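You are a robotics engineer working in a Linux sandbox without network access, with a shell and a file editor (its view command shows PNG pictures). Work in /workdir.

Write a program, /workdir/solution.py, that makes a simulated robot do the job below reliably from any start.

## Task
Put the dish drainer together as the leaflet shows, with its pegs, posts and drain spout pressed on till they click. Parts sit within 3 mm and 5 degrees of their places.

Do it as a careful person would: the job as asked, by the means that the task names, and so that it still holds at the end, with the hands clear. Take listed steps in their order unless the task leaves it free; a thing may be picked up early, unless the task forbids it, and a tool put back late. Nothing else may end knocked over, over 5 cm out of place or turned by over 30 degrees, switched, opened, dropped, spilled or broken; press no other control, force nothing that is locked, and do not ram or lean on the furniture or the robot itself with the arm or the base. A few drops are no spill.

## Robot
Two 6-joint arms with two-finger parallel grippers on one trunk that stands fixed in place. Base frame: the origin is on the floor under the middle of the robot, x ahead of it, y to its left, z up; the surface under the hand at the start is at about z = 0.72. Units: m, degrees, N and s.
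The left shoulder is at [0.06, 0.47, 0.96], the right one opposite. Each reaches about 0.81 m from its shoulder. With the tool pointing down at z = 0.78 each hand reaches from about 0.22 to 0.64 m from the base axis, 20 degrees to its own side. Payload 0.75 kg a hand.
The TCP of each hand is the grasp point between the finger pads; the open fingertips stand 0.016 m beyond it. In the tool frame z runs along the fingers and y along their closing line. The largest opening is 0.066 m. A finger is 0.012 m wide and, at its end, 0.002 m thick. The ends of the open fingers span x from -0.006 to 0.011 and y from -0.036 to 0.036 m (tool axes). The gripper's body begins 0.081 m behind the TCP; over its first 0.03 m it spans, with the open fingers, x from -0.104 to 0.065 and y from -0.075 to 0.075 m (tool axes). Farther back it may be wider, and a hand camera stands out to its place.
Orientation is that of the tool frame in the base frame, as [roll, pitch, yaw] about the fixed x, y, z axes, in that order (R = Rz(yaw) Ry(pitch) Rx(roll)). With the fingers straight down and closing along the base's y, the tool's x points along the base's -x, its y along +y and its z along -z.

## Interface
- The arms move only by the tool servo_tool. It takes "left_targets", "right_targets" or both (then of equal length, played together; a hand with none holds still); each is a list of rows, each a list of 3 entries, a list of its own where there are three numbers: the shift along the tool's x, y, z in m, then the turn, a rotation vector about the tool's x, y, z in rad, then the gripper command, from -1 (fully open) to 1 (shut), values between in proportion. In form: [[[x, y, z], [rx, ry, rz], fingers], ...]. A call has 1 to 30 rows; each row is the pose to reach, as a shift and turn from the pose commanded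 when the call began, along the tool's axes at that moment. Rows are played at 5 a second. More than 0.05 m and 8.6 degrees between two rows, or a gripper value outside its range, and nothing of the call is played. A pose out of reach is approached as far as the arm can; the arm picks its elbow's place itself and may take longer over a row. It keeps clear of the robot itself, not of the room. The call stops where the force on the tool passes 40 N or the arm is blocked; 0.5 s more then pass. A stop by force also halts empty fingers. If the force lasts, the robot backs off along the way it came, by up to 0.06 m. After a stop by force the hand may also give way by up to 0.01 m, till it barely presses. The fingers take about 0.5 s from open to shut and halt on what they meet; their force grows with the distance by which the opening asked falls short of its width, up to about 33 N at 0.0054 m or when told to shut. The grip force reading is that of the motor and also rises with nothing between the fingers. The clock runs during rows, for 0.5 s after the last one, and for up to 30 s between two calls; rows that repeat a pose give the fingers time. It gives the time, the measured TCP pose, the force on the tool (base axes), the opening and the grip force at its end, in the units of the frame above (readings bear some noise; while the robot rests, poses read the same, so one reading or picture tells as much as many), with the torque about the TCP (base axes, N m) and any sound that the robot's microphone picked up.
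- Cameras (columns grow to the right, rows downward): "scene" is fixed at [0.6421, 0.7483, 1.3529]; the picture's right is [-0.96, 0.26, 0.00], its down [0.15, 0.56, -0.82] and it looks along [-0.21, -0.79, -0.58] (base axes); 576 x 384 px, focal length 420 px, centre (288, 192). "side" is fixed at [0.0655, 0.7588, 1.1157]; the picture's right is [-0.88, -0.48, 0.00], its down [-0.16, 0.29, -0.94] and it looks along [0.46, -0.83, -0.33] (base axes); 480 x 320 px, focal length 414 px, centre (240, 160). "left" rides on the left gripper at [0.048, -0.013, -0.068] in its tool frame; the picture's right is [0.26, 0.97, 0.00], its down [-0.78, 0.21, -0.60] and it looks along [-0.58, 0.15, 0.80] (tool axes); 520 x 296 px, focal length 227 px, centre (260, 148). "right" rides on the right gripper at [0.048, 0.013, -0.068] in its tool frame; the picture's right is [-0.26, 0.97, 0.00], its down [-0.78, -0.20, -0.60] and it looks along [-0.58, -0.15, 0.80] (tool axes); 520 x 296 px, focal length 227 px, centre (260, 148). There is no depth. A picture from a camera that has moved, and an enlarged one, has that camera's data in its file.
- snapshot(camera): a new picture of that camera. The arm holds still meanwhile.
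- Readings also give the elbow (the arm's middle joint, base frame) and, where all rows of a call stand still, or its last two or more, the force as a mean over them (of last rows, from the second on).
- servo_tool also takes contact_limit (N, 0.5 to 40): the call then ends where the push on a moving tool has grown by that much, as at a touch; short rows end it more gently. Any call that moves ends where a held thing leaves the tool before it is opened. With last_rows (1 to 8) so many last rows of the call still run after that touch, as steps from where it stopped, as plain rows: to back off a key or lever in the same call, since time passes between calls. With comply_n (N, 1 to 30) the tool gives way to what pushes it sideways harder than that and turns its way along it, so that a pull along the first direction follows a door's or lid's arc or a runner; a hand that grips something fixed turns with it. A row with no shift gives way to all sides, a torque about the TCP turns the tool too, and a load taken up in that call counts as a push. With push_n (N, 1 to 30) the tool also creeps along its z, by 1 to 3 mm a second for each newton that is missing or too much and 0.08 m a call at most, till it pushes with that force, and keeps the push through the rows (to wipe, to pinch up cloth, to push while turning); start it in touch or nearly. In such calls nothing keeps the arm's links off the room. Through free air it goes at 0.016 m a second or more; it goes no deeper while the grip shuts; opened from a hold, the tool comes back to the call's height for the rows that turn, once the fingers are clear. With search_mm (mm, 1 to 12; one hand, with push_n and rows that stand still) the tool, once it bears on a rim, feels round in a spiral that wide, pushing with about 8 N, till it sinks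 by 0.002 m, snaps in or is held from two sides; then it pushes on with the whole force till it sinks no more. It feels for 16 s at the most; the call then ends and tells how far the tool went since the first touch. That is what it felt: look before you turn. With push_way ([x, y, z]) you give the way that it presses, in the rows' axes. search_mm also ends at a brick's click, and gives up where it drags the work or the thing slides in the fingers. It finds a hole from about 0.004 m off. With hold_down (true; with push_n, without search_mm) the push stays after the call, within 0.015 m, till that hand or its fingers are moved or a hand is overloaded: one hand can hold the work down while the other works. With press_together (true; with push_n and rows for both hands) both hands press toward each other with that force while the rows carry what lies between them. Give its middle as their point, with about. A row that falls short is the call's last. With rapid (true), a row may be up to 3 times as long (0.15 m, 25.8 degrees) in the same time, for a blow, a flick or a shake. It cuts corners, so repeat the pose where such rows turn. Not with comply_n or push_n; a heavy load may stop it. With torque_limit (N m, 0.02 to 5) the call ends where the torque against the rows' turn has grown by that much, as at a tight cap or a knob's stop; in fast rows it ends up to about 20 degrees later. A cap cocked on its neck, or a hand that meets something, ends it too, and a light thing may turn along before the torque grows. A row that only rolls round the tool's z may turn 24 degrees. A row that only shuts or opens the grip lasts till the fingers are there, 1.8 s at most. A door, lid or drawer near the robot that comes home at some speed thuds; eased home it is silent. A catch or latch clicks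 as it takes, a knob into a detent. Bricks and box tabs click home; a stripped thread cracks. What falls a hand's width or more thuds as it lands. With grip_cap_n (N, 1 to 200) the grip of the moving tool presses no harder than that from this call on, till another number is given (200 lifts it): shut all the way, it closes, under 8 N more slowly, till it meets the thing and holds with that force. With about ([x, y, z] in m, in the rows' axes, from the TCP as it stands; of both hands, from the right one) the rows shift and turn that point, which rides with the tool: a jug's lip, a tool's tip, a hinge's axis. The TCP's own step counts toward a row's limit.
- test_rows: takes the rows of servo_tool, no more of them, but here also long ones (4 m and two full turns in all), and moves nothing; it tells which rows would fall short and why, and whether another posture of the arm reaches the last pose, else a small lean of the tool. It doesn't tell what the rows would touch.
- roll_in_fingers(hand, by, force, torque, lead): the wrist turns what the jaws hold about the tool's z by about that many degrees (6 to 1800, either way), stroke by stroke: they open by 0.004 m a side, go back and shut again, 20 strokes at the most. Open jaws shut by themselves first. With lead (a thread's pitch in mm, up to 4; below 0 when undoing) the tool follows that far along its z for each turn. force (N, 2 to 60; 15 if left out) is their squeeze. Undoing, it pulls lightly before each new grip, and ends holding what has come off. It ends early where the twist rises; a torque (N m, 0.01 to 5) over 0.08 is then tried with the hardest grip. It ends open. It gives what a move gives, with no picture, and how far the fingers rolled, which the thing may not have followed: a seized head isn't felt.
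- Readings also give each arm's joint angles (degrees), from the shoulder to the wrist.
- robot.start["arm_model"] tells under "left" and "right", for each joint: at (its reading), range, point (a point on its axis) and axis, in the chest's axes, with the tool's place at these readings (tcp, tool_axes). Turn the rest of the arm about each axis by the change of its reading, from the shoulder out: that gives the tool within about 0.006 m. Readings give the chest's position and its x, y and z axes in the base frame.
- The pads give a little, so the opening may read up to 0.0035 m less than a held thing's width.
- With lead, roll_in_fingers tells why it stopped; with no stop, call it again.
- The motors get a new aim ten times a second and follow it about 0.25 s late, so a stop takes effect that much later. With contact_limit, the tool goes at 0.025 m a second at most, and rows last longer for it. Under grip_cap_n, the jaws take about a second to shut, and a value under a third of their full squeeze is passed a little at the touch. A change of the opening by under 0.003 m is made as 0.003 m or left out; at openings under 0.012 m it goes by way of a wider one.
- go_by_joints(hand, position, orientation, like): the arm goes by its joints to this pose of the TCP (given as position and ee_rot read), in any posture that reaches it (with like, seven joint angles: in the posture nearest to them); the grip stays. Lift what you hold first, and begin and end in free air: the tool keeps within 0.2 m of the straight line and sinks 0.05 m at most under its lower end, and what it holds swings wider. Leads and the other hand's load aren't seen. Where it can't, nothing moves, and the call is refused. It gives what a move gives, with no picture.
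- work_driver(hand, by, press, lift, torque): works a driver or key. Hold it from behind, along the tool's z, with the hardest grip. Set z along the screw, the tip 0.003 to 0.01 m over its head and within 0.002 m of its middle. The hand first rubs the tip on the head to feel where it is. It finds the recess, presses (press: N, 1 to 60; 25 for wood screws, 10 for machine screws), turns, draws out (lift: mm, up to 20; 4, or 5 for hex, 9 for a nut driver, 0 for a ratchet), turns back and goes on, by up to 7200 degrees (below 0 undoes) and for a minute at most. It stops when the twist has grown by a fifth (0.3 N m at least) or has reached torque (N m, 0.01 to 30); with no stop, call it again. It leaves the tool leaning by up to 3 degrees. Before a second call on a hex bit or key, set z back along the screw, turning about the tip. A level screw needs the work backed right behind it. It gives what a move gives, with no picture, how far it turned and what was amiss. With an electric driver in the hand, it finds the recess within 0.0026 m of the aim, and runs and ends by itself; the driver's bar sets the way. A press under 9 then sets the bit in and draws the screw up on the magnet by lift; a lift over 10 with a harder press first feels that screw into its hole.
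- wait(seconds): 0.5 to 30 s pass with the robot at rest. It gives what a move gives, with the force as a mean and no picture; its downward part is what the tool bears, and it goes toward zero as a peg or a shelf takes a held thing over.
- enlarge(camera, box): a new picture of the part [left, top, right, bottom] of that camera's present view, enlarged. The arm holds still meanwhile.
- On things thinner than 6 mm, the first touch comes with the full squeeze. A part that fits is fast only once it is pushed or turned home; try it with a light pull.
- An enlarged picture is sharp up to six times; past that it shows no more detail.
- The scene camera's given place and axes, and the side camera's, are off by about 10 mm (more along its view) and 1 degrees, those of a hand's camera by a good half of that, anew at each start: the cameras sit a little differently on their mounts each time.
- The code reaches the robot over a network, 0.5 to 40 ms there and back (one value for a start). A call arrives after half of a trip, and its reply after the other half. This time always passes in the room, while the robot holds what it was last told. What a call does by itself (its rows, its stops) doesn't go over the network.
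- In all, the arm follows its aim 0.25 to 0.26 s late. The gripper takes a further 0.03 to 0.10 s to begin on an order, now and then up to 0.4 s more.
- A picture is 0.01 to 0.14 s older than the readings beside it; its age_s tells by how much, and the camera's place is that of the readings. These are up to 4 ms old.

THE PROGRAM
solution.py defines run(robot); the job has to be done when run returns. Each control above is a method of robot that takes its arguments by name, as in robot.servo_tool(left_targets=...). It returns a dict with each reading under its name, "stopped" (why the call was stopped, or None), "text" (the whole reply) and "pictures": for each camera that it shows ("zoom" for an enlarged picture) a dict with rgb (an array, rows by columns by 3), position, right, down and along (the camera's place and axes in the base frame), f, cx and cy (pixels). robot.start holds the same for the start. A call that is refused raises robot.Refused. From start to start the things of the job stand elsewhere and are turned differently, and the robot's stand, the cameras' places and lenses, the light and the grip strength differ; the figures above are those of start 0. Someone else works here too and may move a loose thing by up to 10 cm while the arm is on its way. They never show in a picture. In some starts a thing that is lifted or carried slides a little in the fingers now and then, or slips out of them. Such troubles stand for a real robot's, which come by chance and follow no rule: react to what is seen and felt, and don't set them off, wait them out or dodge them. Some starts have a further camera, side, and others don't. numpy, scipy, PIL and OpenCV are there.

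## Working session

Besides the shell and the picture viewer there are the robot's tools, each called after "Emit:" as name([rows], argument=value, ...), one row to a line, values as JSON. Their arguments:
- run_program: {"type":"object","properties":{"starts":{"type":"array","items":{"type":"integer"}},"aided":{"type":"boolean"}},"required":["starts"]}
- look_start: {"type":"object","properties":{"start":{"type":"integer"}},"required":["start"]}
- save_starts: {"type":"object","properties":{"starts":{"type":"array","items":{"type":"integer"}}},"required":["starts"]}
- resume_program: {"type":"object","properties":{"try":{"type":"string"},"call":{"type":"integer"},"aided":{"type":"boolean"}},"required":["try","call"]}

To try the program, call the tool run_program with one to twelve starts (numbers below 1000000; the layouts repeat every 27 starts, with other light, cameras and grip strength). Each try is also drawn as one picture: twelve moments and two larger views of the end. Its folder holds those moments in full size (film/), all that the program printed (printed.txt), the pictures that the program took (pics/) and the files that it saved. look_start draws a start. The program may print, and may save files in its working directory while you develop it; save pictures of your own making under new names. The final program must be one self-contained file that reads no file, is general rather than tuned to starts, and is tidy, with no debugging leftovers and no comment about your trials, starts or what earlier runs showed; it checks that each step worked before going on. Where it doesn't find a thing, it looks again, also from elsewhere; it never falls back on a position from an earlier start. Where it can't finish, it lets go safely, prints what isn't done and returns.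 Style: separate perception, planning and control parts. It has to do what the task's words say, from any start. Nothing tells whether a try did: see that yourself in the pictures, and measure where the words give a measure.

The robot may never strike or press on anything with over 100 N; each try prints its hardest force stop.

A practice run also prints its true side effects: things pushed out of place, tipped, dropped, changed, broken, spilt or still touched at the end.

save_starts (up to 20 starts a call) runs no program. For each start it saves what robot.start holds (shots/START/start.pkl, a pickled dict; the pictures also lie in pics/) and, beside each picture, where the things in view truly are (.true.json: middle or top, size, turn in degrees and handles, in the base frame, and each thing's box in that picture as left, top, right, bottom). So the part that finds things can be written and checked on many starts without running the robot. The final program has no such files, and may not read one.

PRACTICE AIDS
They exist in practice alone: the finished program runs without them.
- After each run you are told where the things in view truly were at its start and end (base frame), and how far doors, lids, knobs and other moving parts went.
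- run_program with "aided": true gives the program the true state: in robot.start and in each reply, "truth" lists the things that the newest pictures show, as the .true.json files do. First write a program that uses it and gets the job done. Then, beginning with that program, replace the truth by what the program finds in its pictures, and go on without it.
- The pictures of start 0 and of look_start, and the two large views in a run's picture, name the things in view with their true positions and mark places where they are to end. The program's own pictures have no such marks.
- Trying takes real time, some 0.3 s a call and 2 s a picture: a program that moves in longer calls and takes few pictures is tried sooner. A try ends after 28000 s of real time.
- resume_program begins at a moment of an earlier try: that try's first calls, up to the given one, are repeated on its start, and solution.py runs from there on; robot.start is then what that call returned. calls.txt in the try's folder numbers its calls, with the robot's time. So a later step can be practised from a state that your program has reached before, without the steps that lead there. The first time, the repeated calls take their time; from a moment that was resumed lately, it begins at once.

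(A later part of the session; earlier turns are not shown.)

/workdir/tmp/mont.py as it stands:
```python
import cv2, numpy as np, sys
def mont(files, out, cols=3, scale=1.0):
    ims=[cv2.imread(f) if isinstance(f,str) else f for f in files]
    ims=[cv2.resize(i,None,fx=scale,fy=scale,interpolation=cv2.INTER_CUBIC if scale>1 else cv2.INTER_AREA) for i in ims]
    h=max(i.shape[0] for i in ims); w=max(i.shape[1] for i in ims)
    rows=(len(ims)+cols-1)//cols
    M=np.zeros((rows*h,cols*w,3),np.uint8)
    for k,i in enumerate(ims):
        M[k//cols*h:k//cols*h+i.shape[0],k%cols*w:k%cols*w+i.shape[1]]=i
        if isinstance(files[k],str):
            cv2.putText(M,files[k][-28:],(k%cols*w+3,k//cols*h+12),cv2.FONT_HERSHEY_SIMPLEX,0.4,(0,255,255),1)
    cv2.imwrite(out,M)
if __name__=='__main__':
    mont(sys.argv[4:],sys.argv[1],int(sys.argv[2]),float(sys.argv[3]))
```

View /workdir/tmp/a.png

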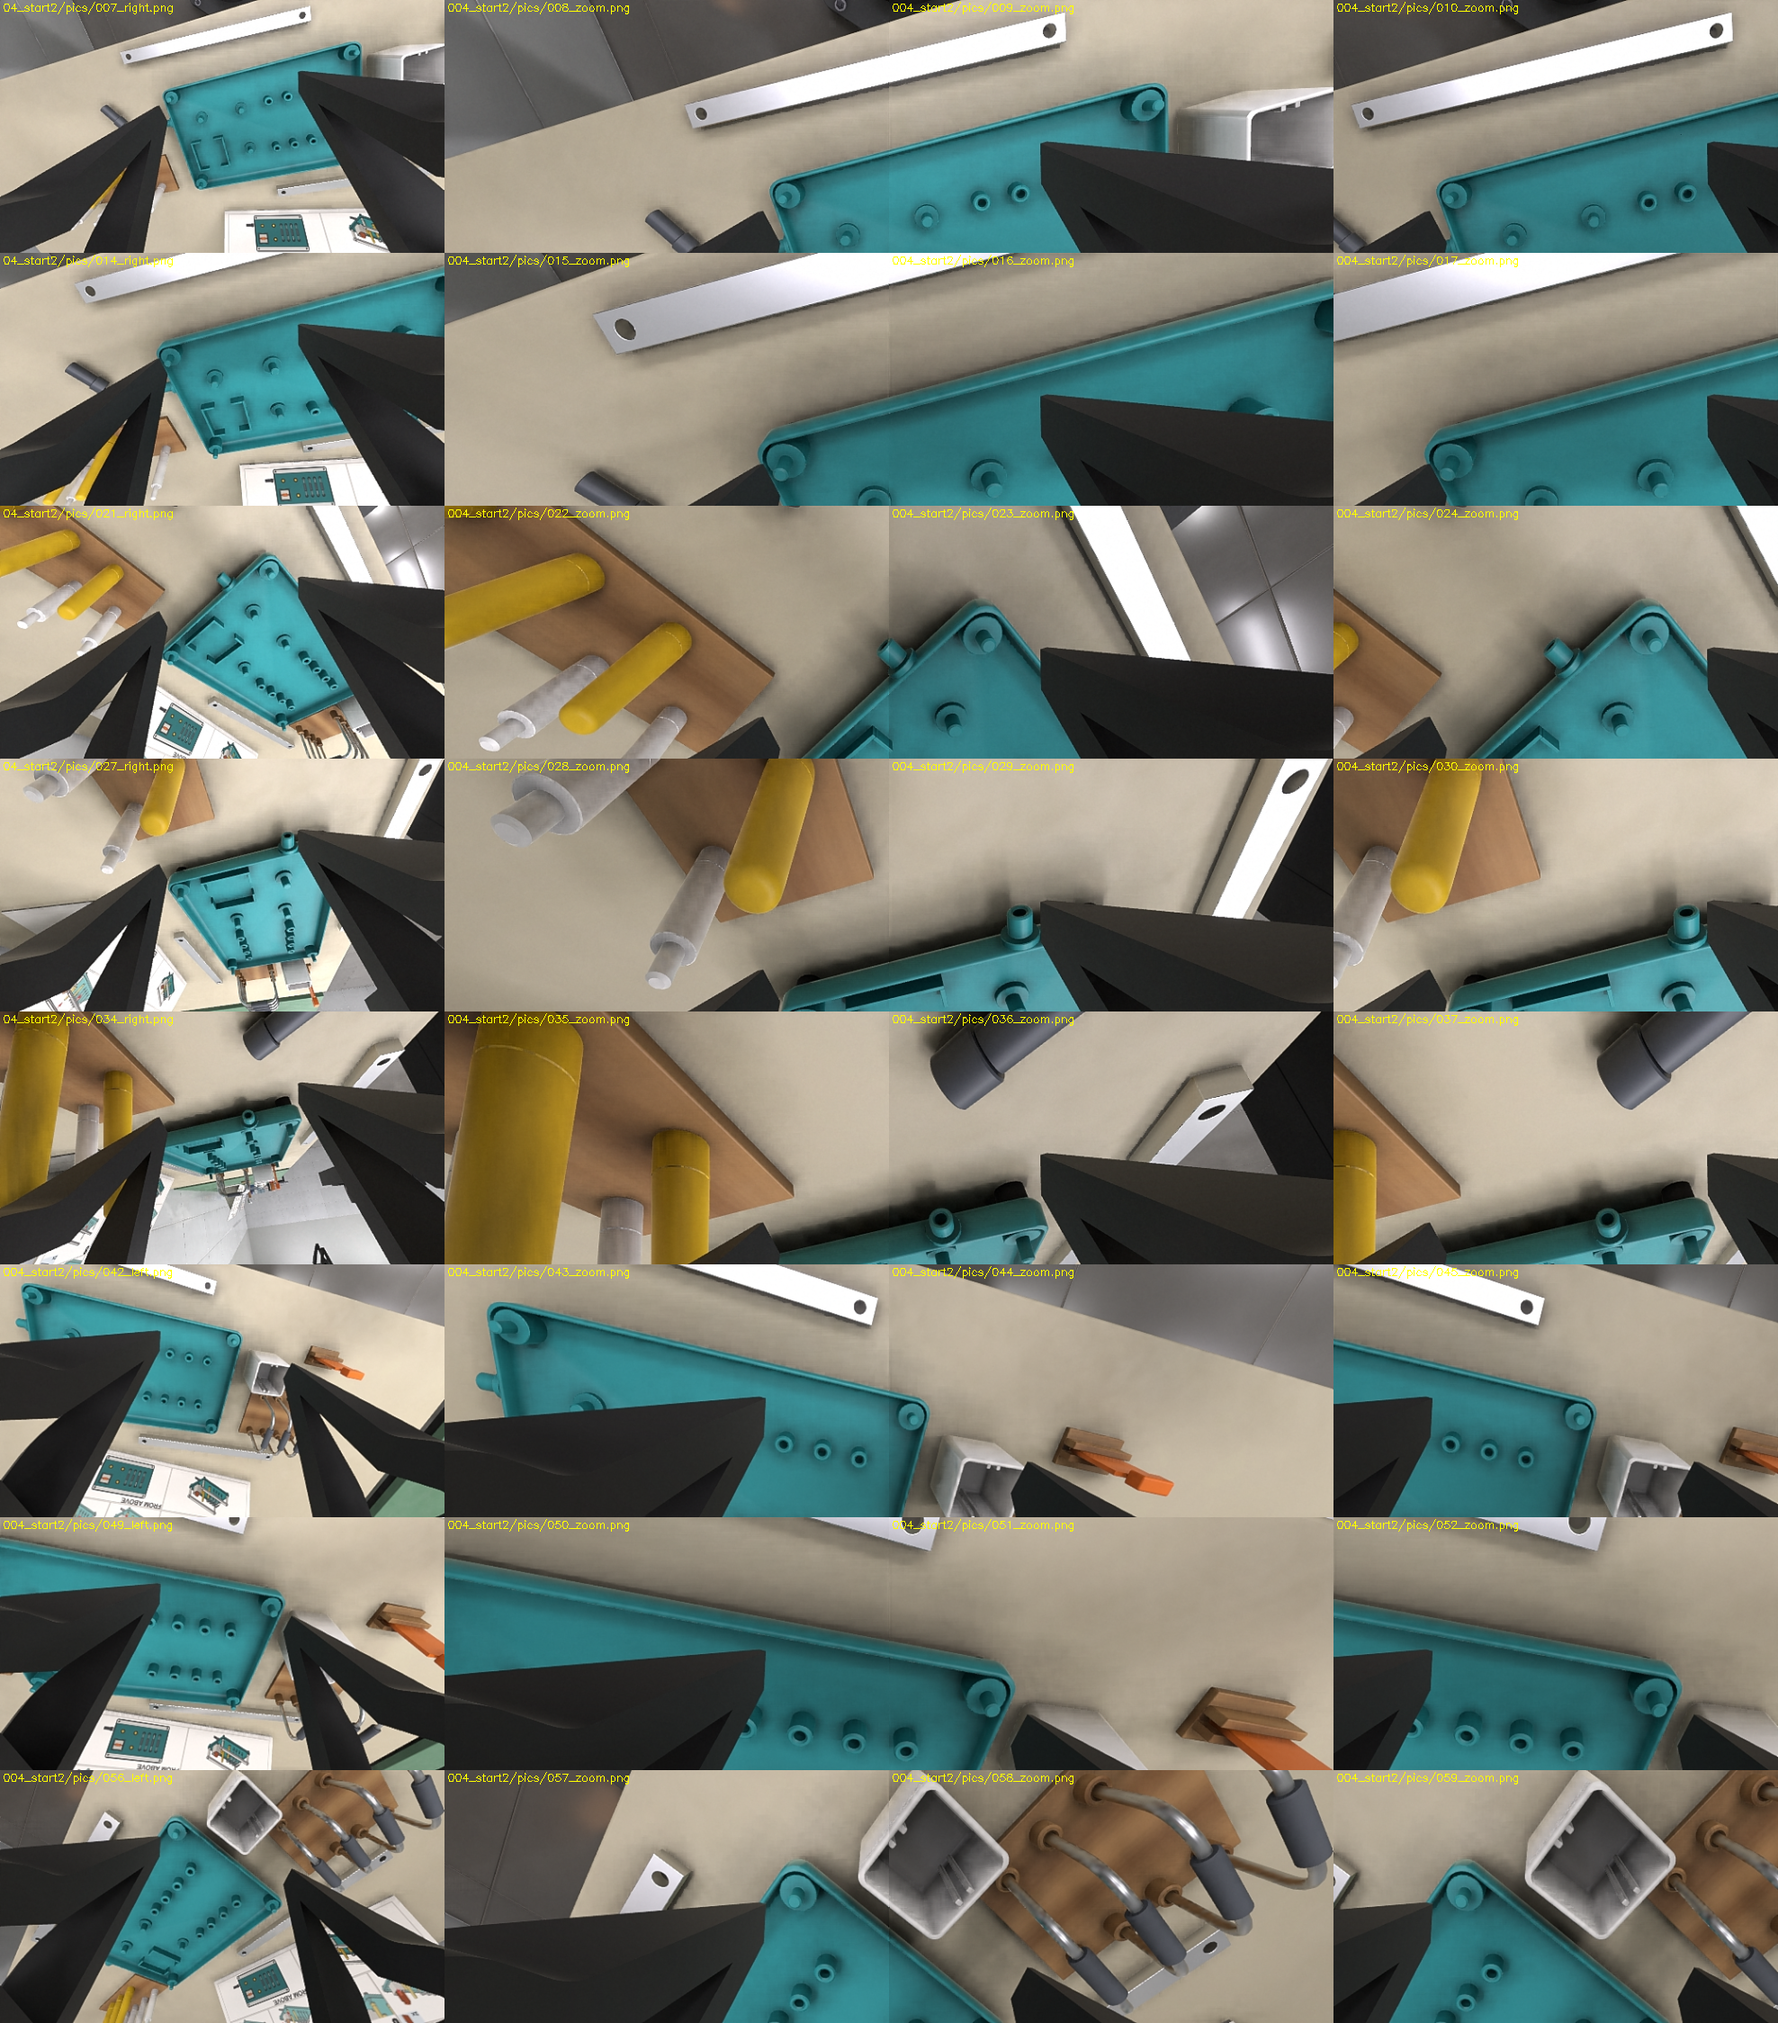

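```bash
cd /workdir; mkdir -p src exp; cat > src/a_geom.py <<'E'
import itertools
import math
import re

import cv2
import numpy as np
from scipy import ndimage
from scipy.spatial.transform import Rotation

# =============================================================================
# Geometry: poses are 4 x 4 matrices, lengths are in metres, angles in radians.
# =============================================================================

MM = 1e-3
DEG = math.pi / 180
X, Y, Z = np.eye(3)


def unit(v):
    v = np.asarray(v, float)
    return v / np.maximum(np.linalg.norm(v, axis=-1, keepdims=True), 1e-12)


def norm(v):
    return float(np.linalg.norm(v))


def wrap(angle, period=2 * math.pi):
    return (angle + period / 2) % period - period / 2


def rot(vector):
    """The rotation matrix of a rotation vector."""
    return cv2.Rodrigues(np.asarray(vector, float))[0]


def rotvec(matrix):
    return Rotation.from_matrix(matrix[:3, :3]).as_rotvec()


def pose(position=(0, 0, 0), rotation=None):
    T = np.eye(4)
    T[:3, 3] = position
    if rotation is not None:
        T[:3, :3] = rotation
    return T


def flat_pose(x, y, z, yaw):
    return pose((x, y, z), rot(Z * yaw))


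def yaw_of(T):
    return math.atan2(T[1, 0], T[0, 0])


def inv(T):
    return pose(-T[:3, :3].T @ T[:3, 3], T[:3, :3].T)


def apply(T, points):
    return np.asarray(points, float) @ T[:3, :3].T + T[:3, 3]


def shifted(T, shift):
    return pose(T[:3, 3] + shift, T[:3, :3])


def nudged(T, step):
    """T shifted by step[:3] and turned about its own origin by step[3:], in outer axes."""
    return pose(T[:3, 3] + step[:3], rot(step[3:]) @ T[:3, :3])


def between(A, B):
    """The step that nudges pose A onto pose B."""
    return np.r_[B[:3, 3] - A[:3, 3], rotvec(B[:3, :3] @ A[:3, :3].T)]


def skew(v):
    return np.array([[0, -v[2], v[1]], [v[2], 0, -v[0]], [-v[1], v[0], 0]])


def turn_onto(a, b):
    """The least rotation that takes direction a to direction b."""
    a, b = unit(a), unit(b)
    axis = np.cross(a, b)
    if norm(axis) < 1e-9:
        axis = np.cross(a, X if abs(a[0]) < 0.9 else Y) * 1e-9
    return rot(unit(axis) * math.atan2(norm(np.cross(a, b)), a @ b))


def angle_between(a, b):
    return math.acos(np.clip(unit(a) @ unit(b), -1, 1))
E
cat > exp/kin0.py <<'E'
DOWN = np.diag([-1.0, 1.0, -1.0])
SHOULDER = {"left": np.array([0.06, 0.47, 0.96]), "right": np.array([0.06, -0.47, 0.96])}
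UPPER=np.array([0.05955,0,0.3]); FORE=0.3; HAND=0.19974
def ori(yaw=0,pitch=0,spin=0):
    return rot(Z*yaw*DEG)@rot(-Y*pitch*DEG)@DOWN@rot(Z*spin*DEG)
TOOL=np.array([[0,0,1.],[0,1,0],[-1,0,0]])
def chain(side,q):
    T=pose(SHOULDER[side],rot(Z*q[0])); F=[T]
    for off,ax,a in [((0,0,0),Y,q[1]),(UPPER,Y,q[2]-math.pi/2),((FORE,0,0),X,q[3]),((0,0,0),Y,q[4]),((0,0,0),X,q[5])]:
        T=T@pose(off,rot(ax*a)); F.append(T)
    F.append(T@pose((HAND,0,0),TOOL))
    return F
AX=[2,1,1,0,1,0]
def jac(side,q):
    F=chain(side,q); p=F[-1][:3,3]
    return np.array([np.r_[np.cross(F[i][:3,AX[i]],p-F[i][:3,3]),F[i][:3,AX[i]]] for i in range(6)]).T
def ik(side,T):
    w=T[:3,3]-HAND*T[:3,2]-SHOULDER[side]
    q0=math.atan2(w[1],w[0]); r=math.hypot(w[0],w[1]); d=norm(w); u=norm(UPPER)
    if d>u+FORE-1e-5: return None
    a=math.acos((u*u+d*d-FORE**2)/(2*u*d)); b=math.acos((u*u+FORE**2-d*d)/(2*u*FORE))
    el=math.atan2(w[2],r)+a
    q1=math.atan2(UPPER[2],UPPER[0])-el
    pitch=-(el-(math.pi-b))
    q2=pitch-q1+math.pi/2
    M=(rot(Z*q0)@rot(Y*pitch)).T@T[:3,:3]@TOOL.T
    q4=math.acos(np.clip(M[0,0],-1,1)); q3=math.atan2(M[1,0],-M[2,0]); q5=math.atan2(M[0,1],M[0,2])
    return np.array([q0,q1,q2,q3,q4,q5])
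def readpose(r,h):
    return pose(r[h+'_position'],Rotation.from_euler('xyz',r[h+'_ee_rot'],degrees=True).as_matrix())
def readq(r,h):
    q=np.array(r[h+'_joint angles'])[[0,1,3,4,5,6]]*DEG
    return q*([-1,1,1,-1,1,-1] if h=='left' else 1)
def campose(p):
    R=np.array([p['right'],p['down'],p['along']]).T
    u,_,v=np.linalg.svd(R)
    return pose(p['position'],u@v)
E
cat src/a_geom.py exp/kin0.py > tmp/lib0.py
cd tmp; python3 - <<'E'
from lib0 import *
import pickle
np.set_printoptions(precision=2,suppress=True,linewidth=200)
L=pickle.load(open('../runs/004_start2/log.pkl','rb'))
for l in L:
    if l['box'] is None and l['cam']!='scene':
        h=l['cam']; r=l['read']; q=readq(r,h); T=readpose(r,h)
        e=between(T,chain(h,q)[-1])
        C=inv(T)@campose(l['pic'])
        print(h,e[:3]*1000,e[3:]/DEG,(ik(h,T)-q)/DEG,C[:3,3]*1000,rotvec(C)/DEG)
print([ (l['pic']['f'],l['pic']['cx'],l['pic']['cy']) for l in L[1:5]])
E
```

```text
right [-0.26 -0.15  0.37] [0.08 0.08 0.1 ] [ 0.03  0.07 -0.07 -0.1  -0.02  0.11] [ 46.96  11.51 -67.5 ] [-25.7  -33.42 100.75]
right [ 0.14 -0.45 -0.56] [-0.08  0.14  0.02] [ 0.07 -0.09  0.04 -0.06 -0.1   0.11] [ 46.76  11.5  -67.06] [-25.65 -33.45 100.79]
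right [ 0.09 -0.28 -0.19] [-0.13  0.04  0.03] [-0.01 -0.07  0.06  0.11 -0.1  -0.02] [ 48.    11.58 -67.58] [-25.55 -33.49 100.81]
right [-0.52 -0.1  -0.17] [-0.05  0.01  0.01] [-0.03  0.06 -0.14  0.05  0.06 -0.03] [ 48.56  12.41 -67.33] [-25.58 -33.46 100.77]
right [ 0.15  0.26 -0.18] [-0.05 -0.09  0.01] [-0.06 -0.   -0.02 -0.03  0.13  0.04] [ 48.91  12.22 -67.7 ] [-25.57 -33.4  100.73]
left [ 0.01  0.01 -0.37] [0.03 0.07 0.01] [-0.02 -0.15  0.21  0.06 -0.13  0.04] [ 46.56 -12.69 -68.14] [-31.15 -24.09  72.41]
left [ 0.24 -0.17  0.01] [-0.05 -0.03  0.  ] [-0.01 -0.02  0.03  0.    0.05 -0.01] [ 46.47 -12.49 -67.9 ] [-31.2  -24.1   72.39]
left [0.12 0.42 0.27] [-0.   -0.04 -0.09] [-0.04  0.07 -0.07 -0.03  0.03 -0.12] [ 47.15 -12.06 -67.9 ] [-31.27 -24.08  72.46]
[(226.9, 260.0, 148.0), (453.7, 520.0, 296.0), (453.7, 0.0, 296.0), (453.7, 260.0, 296.0)]
```

```bash
cd /workdir
cat > exp/collect.py <<'E'
import pickle, time
LOG=[]; MOV=[]
def run(robot):
    st={'r':robot.start}
    cmd={h:readpose(robot.start,h) for h in ('left','right')}
    grip={'left':-1,'right':-1}
    def go(h,T,g=None,hold=2):
        if g is not None: grip[h]=g
        C=cmd[h]; d=inv(C)@T; w=rotvec(d); d=d[:3,3]
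        n=int(max(norm(d)/0.03,norm(w)/DEG/7,0))+1
        rows=[[list(d*k/n),list(w*k/n),grip[h]] for k in range(1,n+1)]
        rows+= [rows[-1]]*hold
        r=robot.servo_tool(**{h+'_targets':rows[:30]})
        cmd[h]=T; st['r']=r
        MOV.append(dict(h=h,cmd=T,read={k:v for k,v in r.items() if k not in('pictures','truth')}))
        if r['stopped'] or 'short' in r['text']: print(r['stopped'],r['text'][:200])
    def snap(c,z=2):
        W,H={'scene':(576,384),'side':(480,320)}.get(c,(520,296))
        r=robot.wait(seconds=0.5)
        tiles=[[robot.enlarge(camera=c,box=[i*W//z,j*H//z,(i+1)*W//z,(j+1)*H//z])['pictures']['zoom'] for i in range(z)] for j in range(z)]
        p=dict(tiles[0][0]); p['rgb']=np.vstack([np.hstack([t['rgb'] for t in row]) for row in tiles])
        p['allpos']=[t['position'] for row in tiles for t in row]
        LOG.append(dict(cam=c,pic=p,cmd=cmd.get(c),read={k:v for k,v in r.items() if k not in('pictures','truth')}))
    tr=robot.start['truth']
    dv=[t for t in tr if 'divider' in t['name']][0]['centre']
    off=np.array([dv[0]-0.4,dv[1]-0.28,0])
    park={'left':pose([0.25,0.55,1.1],ori()),'right':pose([0.25,-0.55,1.1],ori())}
    for h in park: go(h,park[h])
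    snap('scene',4)
    rng=np.random.default_rng(int(robot.start['left_position'][0]*1e4))
    c=np.array([0.48,-0.05,0.74])+off
    for h in ('right','left'):
        n=0
        while n<20:
            p=c+[rng.uniform(-0.17,0.07),rng.uniform(-0.3,0.3),rng.uniform(0.13,0.22)]
            s=p-SHOULDER[h]; az=math.atan2(s[1],s[0])/DEG
            T=pose(p,ori(az+rng.uniform(-30,30),rng.uniform(-15,30),rng.uniform(-90,90)))
            q=ik(h,T)
            if q is None or q[2]<25*DEG or abs(q[5])>2.5 or q[4]>2: continue
            Cm=T@pose([0.048,0.013 if h=='right' else -0.013,-0.068],rot(np.array([-25.6,-33.45,100.77] if h=='right' else [-31.2,-24.1,72.4])*DEG))
            x=apply(inv(Cm),c)
            if x[2]<0.05 or abs(x[0]/x[2])>0.6 or not -0.55<x[1]/x[2]<0.3: continue
            go(h,T,[-1,-0.5,0,0.4,0.6,0.8,1.0][n%7]); snap(h); n+=1
        T=pose(np.array([0.42,0.15 if h=='left' else -0.15,0.92]),ori())
        go(h,T,-1)
        for ax in range(3):
            for k in [1,2,3,4,5,6,5,4,3,2,1,0,-1,-2,-3,-2,-1,0]:
                go(h,shifted(T,np.eye(3)[ax]*k*0.002),hold=0)
        go(h,park[h])
    pickle.dump((LOG,MOV,tr),open('log.pkl','wb'))
E
cat src/a_geom.py exp/kin0.py exp/collect.py > solution.py; df -h /workdir | tail -1
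```

```text
/dev/vda        252G  1.5G   80G   2% /
```

Emit:
run_program(starts=[2,1], aided=true)

```text
start 2: the program ran to its end; ended at 268 s after 371 calls; force stops 0; side effects: none; picture: runs/005_start2/film.png
truly, at the start (base frame, m): plate hoop middle [0.54, 0.28, 0.775], turned -90.0 degrees; plate hoop middle [0.54, 0.248, 0.775], turned -90.0 degrees; plate hoop middle [0.54, 0.216, 0.775], turned -90.0 degrees; plate hoop middle [0.54, 0.184, 0.775], turned -90.0 degrees; cutlery cup middle [0.44, 0.163, 0.757], turned 2.0 degrees; orange divider middle [0.4, 0.28, 0.774], turned -90.0 degrees; side rail middle [0.324, -0.107, 0.726], turned -93.0 degrees; side rail middle [0.655, 0.109, 0.726], turned -91.0 degrees; yellow tumbler peg middle [0.534, -0.318, 0.778], turned -90.0 degrees; yellow tumbler peg middle [0.534, -0.37, 0.778], turned -90.0 degrees; yellow tumbler peg middle [0.534, -0.422, 0.778], turned -90.0 degrees; white corner post middle [0.586, -0.292, 0.772], turned -90.0 degrees; white corner post middle [0.586, -0.344, 0.772], turned -90.0 degrees; white corner post middle [0.586, -0.396, 0.772], turned -90.0 degrees; white corner post middle [0.586, -0.448, 0.772], turned -90.0 degrees; grey drain spout middle [0.411, -0.327, 0.73], turned -149.0 degrees
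truly, at the end (base frame, m): plate hoop middle [0.54, 0.28, 0.775], turned -90.0 degrees; plate hoop middle [0.54, 0.248, 0.775], turned -90.0 degrees; plate hoop middle [0.54, 0.216, 0.775], turned -90.0 degrees; plate hoop middle [0.54, 0.184, 0.775], turned -90.0 degrees; cutlery cup middle [0.44, 0.163, 0.757], turned 2.0 degrees; orange divider middle [0.4, 0.28, 0.774], turned -90.0 degrees; side rail middle [0.324, -0.107, 0.726], turned -93.0 degrees; side rail middle [0.655, 0.109, 0.726], turned -91.0 degrees; yellow tumbler peg middle [0.534, -0.318, 0.778], turned -90.0 degrees; yellow tumbler peg middle [0.534, -0.37, 0.778], turned -90.0 degrees; yellow tumbler peg middle [0.534, -0.422, 0.778], turned -90.0 degrees; white corner post middle [0.586, -0.292, 0.772], turned -90.0 degrees; white corner post middle [0.586, -0.344, 0.772], turned -90.0 degrees; white corner post middle [0.586, -0.396, 0.772], turned -90.0 degrees; white corner post middle [0.586, -0.448, 0.772], turned -90.0 degrees; grey drain spout middle [0.411, -0.327, 0.73], turned -149.0 degrees

start 1: the program ran to its end; ended at 257 s after 371 calls; force stops 0; side effects: none; picture: runs/005_start1/film.png
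truly, at the start (base frame, m): plate hoop middle [0.44, 0.43, 0.775], turned -90.0 degrees; plate hoop middle [0.44, 0.398, 0.775], turned -90.0 degrees; plate hoop middle [0.44, 0.366, 0.775], turned -90.0 degrees; plate hoop middle [0.44, 0.334, 0.775], turned -90.0 degrees; cutlery cup middle [0.443, 0.529, 0.757], turned -126.0 degrees; orange divider middle [0.3, 0.43, 0.774], turned -90.0 degrees; side rail middle [0.245, 0.116, 0.726], turned -90.0 degrees; side rail middle [0.528, -0.068, 0.726], turned 91.0 degrees; yellow tumbler peg middle [0.434, -0.168, 0.778], turned -90.0 degrees; yellow tumbler peg middle [0.434, -0.22, 0.778], turned -90.0 degrees; yellow tumbler peg middle [0.434, -0.272, 0.778], turned -90.0 degrees; white corner post middle [0.486, -0.142, 0.772], turned -90.0 degrees; white corner post middle [0.486, -0.194, 0.772], turned -90.0 degrees; white corner post middle [0.486, -0.246, 0.772], turned -90.0 degrees; white corner post middle [0.486, -0.298, 0.772], turned -90.0 degrees; grey drain spout middle [0.593, -0.156, 0.73], turned 37.0 degrees
truly, at the end (base frame, m): plate hoop middle [0.44, 0.43, 0.775], turned -90.0 degrees; plate hoop middle [0.44, 0.398, 0.775], turned -90.0 degrees; plate hoop middle [0.44, 0.366, 0.775], turned -90.0 degrees; plate hoop middle [0.44, 0.334, 0.775], turned -90.0 degrees; cutlery cup middle [0.443, 0.529, 0.757], turned -126.0 degrees; orange divider middle [0.3, 0.43, 0.774], turned -90.0 degrees; side rail middle [0.245, 0.116, 0.726], turned -90.0 degrees; side rail middle [0.528, -0.068, 0.726], turned 91.0 degrees; yellow tumbler peg middle [0.434, -0.168, 0.778], turned -90.0 degrees; yellow tumbler peg middle [0.434, -0.22, 0.778], turned -90.0 degrees; yellow tumbler peg middle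 [0.434, -0.272, 0.778], turned -90.0 degrees; white corner post middle [0.486, -0.142, 0.772], turned -90.0 degrees; white corner post middle [0.486, -0.194, 0.772], turned -90.0 degrees; white corner post middle [0.486, -0.246, 0.772], turned -90.0 degrees; white corner post middle [0.486, -0.298, 0.772], turned -90.0 degrees; grey drain spout middle [0.593, -0.156, 0.73], turned 37.0 degrees
```

```bash
cd /workdir; du -sh runs/*
```

```text
8.5M	runs/003_start2
26M	runs/004_start2
117M	runs/005_start1
118M	runs/005_start2
```

```bash
cd /workdir/tmp; cat ../runs/005_start2/printed.txt | head; ls -la --time-style=full-iso ../runs/005_start*/{log.pkl,solution.py}; python3 - <<'E'
from lib0 import *
import pickle
np.set_printoptions(precision=1,suppress=True,linewidth=200)
L,M,tr=pickle.load(open('../runs/005_start2/log.pkl','rb'))
for l in L[1:12]:
        h=l['cam']; r=l['read']; q=readq(r,h); T=readpose(r,h)
        C=inv(T)@campose(l['pic'])
        e=between(l['cmd'],T)
        tau=jac(h,q).T@np.r_[r[h+'_mean force'],r[h+'_ft_torque']]
        print(h,C[:3,3]*1000,'e',e[:3]*1000,e[3:]/DEG,'dq*10',(ik(h,T)-ik(h,l['cmd']))/DEG*10,'tau*10',tau*10,r[h+'_gripper_width'])
for m in M[22:22+55]:
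    h=m['h'];r=m['read'];T=readpose(r,h)
    print(h,(m['cmd'][:3,3]-M[22]['cmd'][:3,3])*1000,(T[:3,3]-M[22]['cmd'][:3,3])*1000,between(m['cmd'],T)[3:]/DEG,r[h+'_ft_force'],r['time'])
E
```

```text
-rw-r--r-- 1 agent agent 84911082 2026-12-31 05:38:42.259714473 +0000 ../runs/005_start1/log.pkl
-rw-r--r-- 1 agent agent     6618 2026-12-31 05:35:55.208597756 +0000 ../runs/005_start1/solution.py
-rw-r--r-- 1 agent agent 84911770 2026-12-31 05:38:53.087714929 +0000 ../runs/005_start2/log.pkl
-rw-r--r-- 1 agent agent     6618 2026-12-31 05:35:55.280128887 +0000 ../runs/005_start2/solution.py
right [ 47.2  11.5 -67.7] e [ 0.2 -5.5 -0.5] [-0.7 -0.   0. ] dq*10 [-3.1 -5.   6.5 -4.6  3.9 -0.9] tau*10 [ 1.3  4.6 24.6 -3.4 15.3 -0.8] 0.0659
right [ 48.   11.8 -67.5] e [-1.7  2.1 -3.7] [-0.2  0.5 -0.3] dq*10 [ 3.7  5.6 -0.7  0.   0.2  6.5] tau*10 [  3.7   0.2 -23.    1.7 -13.8   1.1] 0.0499
right [ 48.3  11.8 -67.4] e [-2.9  0.8  0.3] [ 0.2  0.3 -0.2] dq*10 [ 0.6 -4.7  7.8  3.2 -1.3  2.3] tau*10 [ 0.5 10.8 31.8  0.4 22.5  0.7] 0.0331
right [ 46.9  11.4 -67.3] e [-0.   0.1  0.7] [-0.3  0.   0.3] dq*10 [ 0.9  2.3 -5.2 -2.1  5.1 -1.6] tau*10 [ 1.4 12.6 32.7  0.2 25.1 -0.7] 0.0199
right [ 46.4  12.4 -67.2] e [ 2.  -1.4 -8.3] [-0.9  0.6  0.2] dq*10 [-2.7 12.1 -4.8  0.   3.  -4.8] tau*10 [ -1.8  -1.9 -29.8  -1.4 -21.7  -0.6] 0.0129
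right [ 46.6  12.  -67.6] e [-0.5  2.8  3.7] [-0.  -0.3  0.1] dq*10 [ 3.4 -0.3 -6.5 -5.1  5.   4.8] tau*10 [  5.1 -13.4 -14.3   1.3  -5.2   0.5] 0.0059
right [ 48.8  12.5 -67.5] e [ 2.8 -1.  -6.4] [-0.7  0.8 -0.5] dq*10 [-3.5 12.3 -8.6  1.1  6.5  0.5] tau*10 [ -0.2   2.6 -21.    0.7 -16.5   1. ] 0.0
right [ 47.   11.3 -67.5] e [ 1.9 -0.8 -7.3] [-1.   0.4  0.1] dq*10 [-1.3 11.4 -6.8 -5.5  5.3  1.6] tau*10 [ -5.5   2.4 -24.1  -0.4 -15.3  -1. ] 0.0659
right [ 48.3  11.9 -67.2] e [ 2.6 -2.1 -5.5] [-0.7  0.2 -0.8] dq*10 [-2.3  8.5 -2.3 -5.5  2.   8.8] tau*10 [  0.5   2.4 -23.8   0.  -15.3   1.3] 0.0499
right [ 48.4  12.3 -67.5] e [-1.1 -1.4  0.3] [-0.3 -0.1 -0.2] dq*10 [ 0.8 -2.6  4.  -3.4  0.8  4. ] tau*10 [ 0.5 10.3 32.3  1.5 22.5  0.8] 0.0328
right [ 47.1  11.4 -67.3] e [-0.2  1.8 -5.9] [-0.7  0.3  0.6] dq*10 [ 3.4 10.  -3.  -3.1  0.3 -2.2] tau*10 [  2.   -2.1 -27.9   0.3 -19.9  -0.9] 0.0199
right [0. 0. 0.] [ 1.4 -0.5 -8.6] [-0.5  0.7  0. ] [7.3, 5.9, -1.1] 92.7
right [2. 0. 0.] [ 0.8 -1.  -8.5] [-0.7  0.9  0. ] [0.8, 0.2, -2.3] 93.4
right [4. 0. 0.] [ 1.1 -0.7 -6.9] [-0.6  0.9  0. ] [-3.1, -2.3, -2.7] 94.2
right [6. 0. 0.] [ 2.8  0.7 -3.8] [-0.4  0.6  0. ] [-5.5, -4.3, -2.5] 94.9
right [8. 0. 0.] [ 4.4  1.2 -1.6] [-0.2  0.4  0. ] [-6.8, -6.3, -1.7] 95.7
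right [10.  0.  0.] [7.3 1.5 0.6] [-0.1  0.2  0. ] [-7.8, -6.8, -0.6] 96.4
right [12.  0.  0.] [7.9 1.5 0.7] [-0.1  0.2  0. ] [-7.2, -5.7, -0.9] 97.2
right [10.  0.  0.] [8.  1.5 0.8] [-0.1  0.2  0. ] [-5.2, -3.4, 0.9] 97.9
right [8. 0. 0.] [8.6 2.1 0.8] [ 0.1 -0.  -0. ] [1.2, 1.9, 2.0] 98.7
right [6. 0. 0.] [ 7.4  0.9 -1.6] [-0.2  0.3  0. ] [5.5, 4.7, 1.5] 99.4
right [4. 0. 0.] [ 6.5  0.  -3.5] [-0.3  0.4  0. ] [6.8, 4.2, 0.5] 100.1
right [2. 0. 0.] [ 5.  -1.2 -7.1] [-0.5  0.7 -0.1] [8.5, 5.3, -1.4] 100.9
right [0. 0. 0.] [ 3.3 -1.3 -8.1] [-0.6  0.8 -0.1] [9.0, 7.9, -0.1] 101.6
right [-2.  0.  0.] [ 1.  -1.2 -8.4] [-0.6  0.8 -0.1] [9.4, 7.7, -1.2] 102.4
right [-4.  0.  0.] [-0.3 -1.8 -7.4] [-0.6  0.8 -0.2] [8.4, 7.0, -0.4] 103.1
right [-6.  0.  0.] [-2.6 -2.1 -7.2] [-0.6  0.7 -0.2] [9.3, 7.0, -0.4] 103.9
right [-4.  0.  0.] [-2.7 -2.1 -7.4] [-0.6  0.7 -0.2] [1.3, 0.6, -1.8] 104.6
right [-2.  0.  0.] [-2.9 -2.4 -7.2] [-0.6  0.8 -0.2] [-2.5, -1.0, -1.8] 105.4
right [0. 0. 0.] [-2.1 -1.7 -5.2] [-0.5  0.7 -0.2] [-3.7, -3.5, -2.1] 106.1
right [0. 2. 0.] [-0.8 -0.5 -2.4] [-0.4  0.5 -0.2] [-5.2, -5.8, -1.7] 106.8
right [0. 4. 0.] [-0.3  0.  -1. ] [-0.3  0.4 -0.2] [-7.1, -5.6, -1.8] 107.6
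right [0. 6. 0.] [0.4 2.3 0.8] [-0.1  0.2 -0.2] [-8.0, -6.7, -1.2] 108.3
right [0. 8. 0.] [0.7 4.3 0.7] [-0.1  0.2 -0.2] [-7.3, -7.3, -1.3] 109.1
right [ 0. 10.  0.] [ 0.3  7.2 -0.4] [-0.1  0.2 -0.1] [-7.7, -7.2, -1.2] 109.8
right [ 0. 12.  0.] [ 0.4  9.  -0.5] [-0.1  0.2 -0.1] [-7.1, -8.0, -0.4] 110.6
right [ 0. 10.  0.] [ 0.4  9.  -0.4] [-0.1  0.2 -0.1] [-4.8, -4.0, -0.9] 111.3
right [0. 8. 0.] [ 0.4  9.1 -0.4] [-0.1  0.2 -0.1] [0.9, 1.0, 0.8] 112.1
right [0. 6. 0.] [ 0.2  8.9 -1.6] [-0.1  0.2 -0.1] [5.1, 5.1, 1.7] 112.8
right [0. 4. 0.] [-0.9  7.8 -3.7] [-0.3  0.4  0. ] [5.5, 6.7, 1.1] 113.6
right [0. 2. 0.] [-0.9  5.8 -5.5] [-0.5  0.6  0. ] [7.1, 6.5, -0.1] 114.3
right [0. 0. 0.] [-1.7  3.8 -7.4] [-0.7  0.8  0. ] [7.8, 8.3, -0.8] 115.1
right [ 0. -2.  0.] [-1.5  1.3 -7.6] [-0.7  0.8  0. ] [7.0, 8.0, -0.8] 115.8
right [ 0. -4.  0.] [-1.7 -0.5 -7.5] [-0.6  0.8  0. ] [8.2, 7.7, -1.1] 116.5
right [ 0. -6.  0.] [-0.9 -2.9 -7.2] [-0.6  0.8  0. ] [9.2, 7.9, 0.2] 117.3
right [ 0. -4.  0.] [-1.  -3.1 -7.2] [-0.6  0.8  0. ] [2.8, 2.8, -2.1] 118.0
right [ 0. -2.  0.] [-1.4 -3.4 -7. ] [-0.7  0.9  0. ] [-0.8, -1.8, -2.9] 118.8
right [0. 0. 0.] [-0.4 -2.7 -5.3] [-0.6  0.7  0. ] [-4.1, -3.9, -3.4] 119.5
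right [0. 0. 2.] [ 0.  -2.4 -3.4] [-0.6  0.7  0. ] [-3.3, -4.1, -3.3] 120.3
right [0. 0. 4.] [-0.7 -2.7 -2.8] [-0.7  0.9  0. ] [-2.5, -2.3, -2.8] 121.0
right [0. 0. 6.] [-0.5 -2.3 -1.7] [-0.7  0.9  0. ] [-1.9, -3.2, -3.2] 121.8
right [0. 0. 8.] [-1.  -3.  -1.1] [-0.9  1.1  0. ] [-1.4, -1.5, -3.6] 122.5
right [ 0.  0. 10.] [-0.8 -2.6  1.2] [-0.9  1.1  0. ] [-1.5, -1.9, -3.1] 123.3
right [ 0.  0. 12.] [-0.6 -2.4  2.5] [-0.9  1.1  0. ] [-1.2, -2.0, -3.2] 124.0
right [ 0.  0. 10.] [-0.4 -2.2  2.7] [-0.9  1.   0. ] [-0.7, -0.7, -1.9] 124.8
right [0. 0. 8.] [ 0.7 -1.1  2.9] [-0.6  0.7  0. ] [3.7, 3.1, -0.5] 125.5
right [0. 0. 6.] [ 1.4 -0.6  2.9] [-0.4  0.5  0. ] [2.8, 2.3, 0.3] 126.2
right [0. 0. 4.] [2.1 0.2 2.9] [-0.2  0.3  0. ] [5.2, 4.8, 1.2] 127.0
right [0. 0. 2.] [2.3 0.4 2.4] [-0.1  0.2  0. ] [5.4, 4.2, 1.2] 127.7
right [0. 0. 0.] [ 1.9  0.  -0.3] [-0.1  0.2  0. ] [3.5, 3.1, 0.6] 128.5
right [ 0.  0. -2.] [ 1.9 -0.1 -1.3] [-0.   0.1  0. ] [3.9, 3.0, 1.6] 129.2
right [ 0.  0. -4.] [ 2.2  0.2 -1.4] [-0. -0.  0.] [3.2, 1.6, 2.2] 130.0
right [ 0.  0. -6.] [ 2.5  0.5 -2.3] [ 0.2 -0.2  0. ] [2.1, 1.7, 1.9] 130.7
right [ 0.  0. -4.] [ 2.4  0.4 -2.4] [ 0.2 -0.1  0. ] [1.1, 1.6, 1.2] 131.5
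right [ 0.  0. -2.] [ 1.7  0.  -2.7] [-0.   0.1 -0. ] [1.1, 1.0, 0.3] 132.2
right [0. 0. 0.] [ 0.9 -1.  -2.4] [-0.3  0.3  0. ] [0.1, -0.7, -1.1] 133.0
```

```bash
cd /workdir/tmp; python3 - <<'E'
from lib0 import *
from mont import mont
import pickle
L,M,tr=pickle.load(open('../runs/005_start2/log.pkl','rb'))
ims=[]
for i,l in enumerate(L[1:],1):
    im=l['pic']['rgb'][:,:,::-1].copy(); cv2.putText(im,str(i),(10,60),0,2,(0,0,255),4); ims.append(im)
mont(ims,'a.png',5,0.36)
im=L[0]['pic']['rgb'][:,:,::-1]
cv2.imwrite('b.png',cv2.resize(im[660:1200,940:1660],None,fx=2,fy=2,interpolation=cv2.INTER_CUBIC))
E
```

```text
(no output)
```

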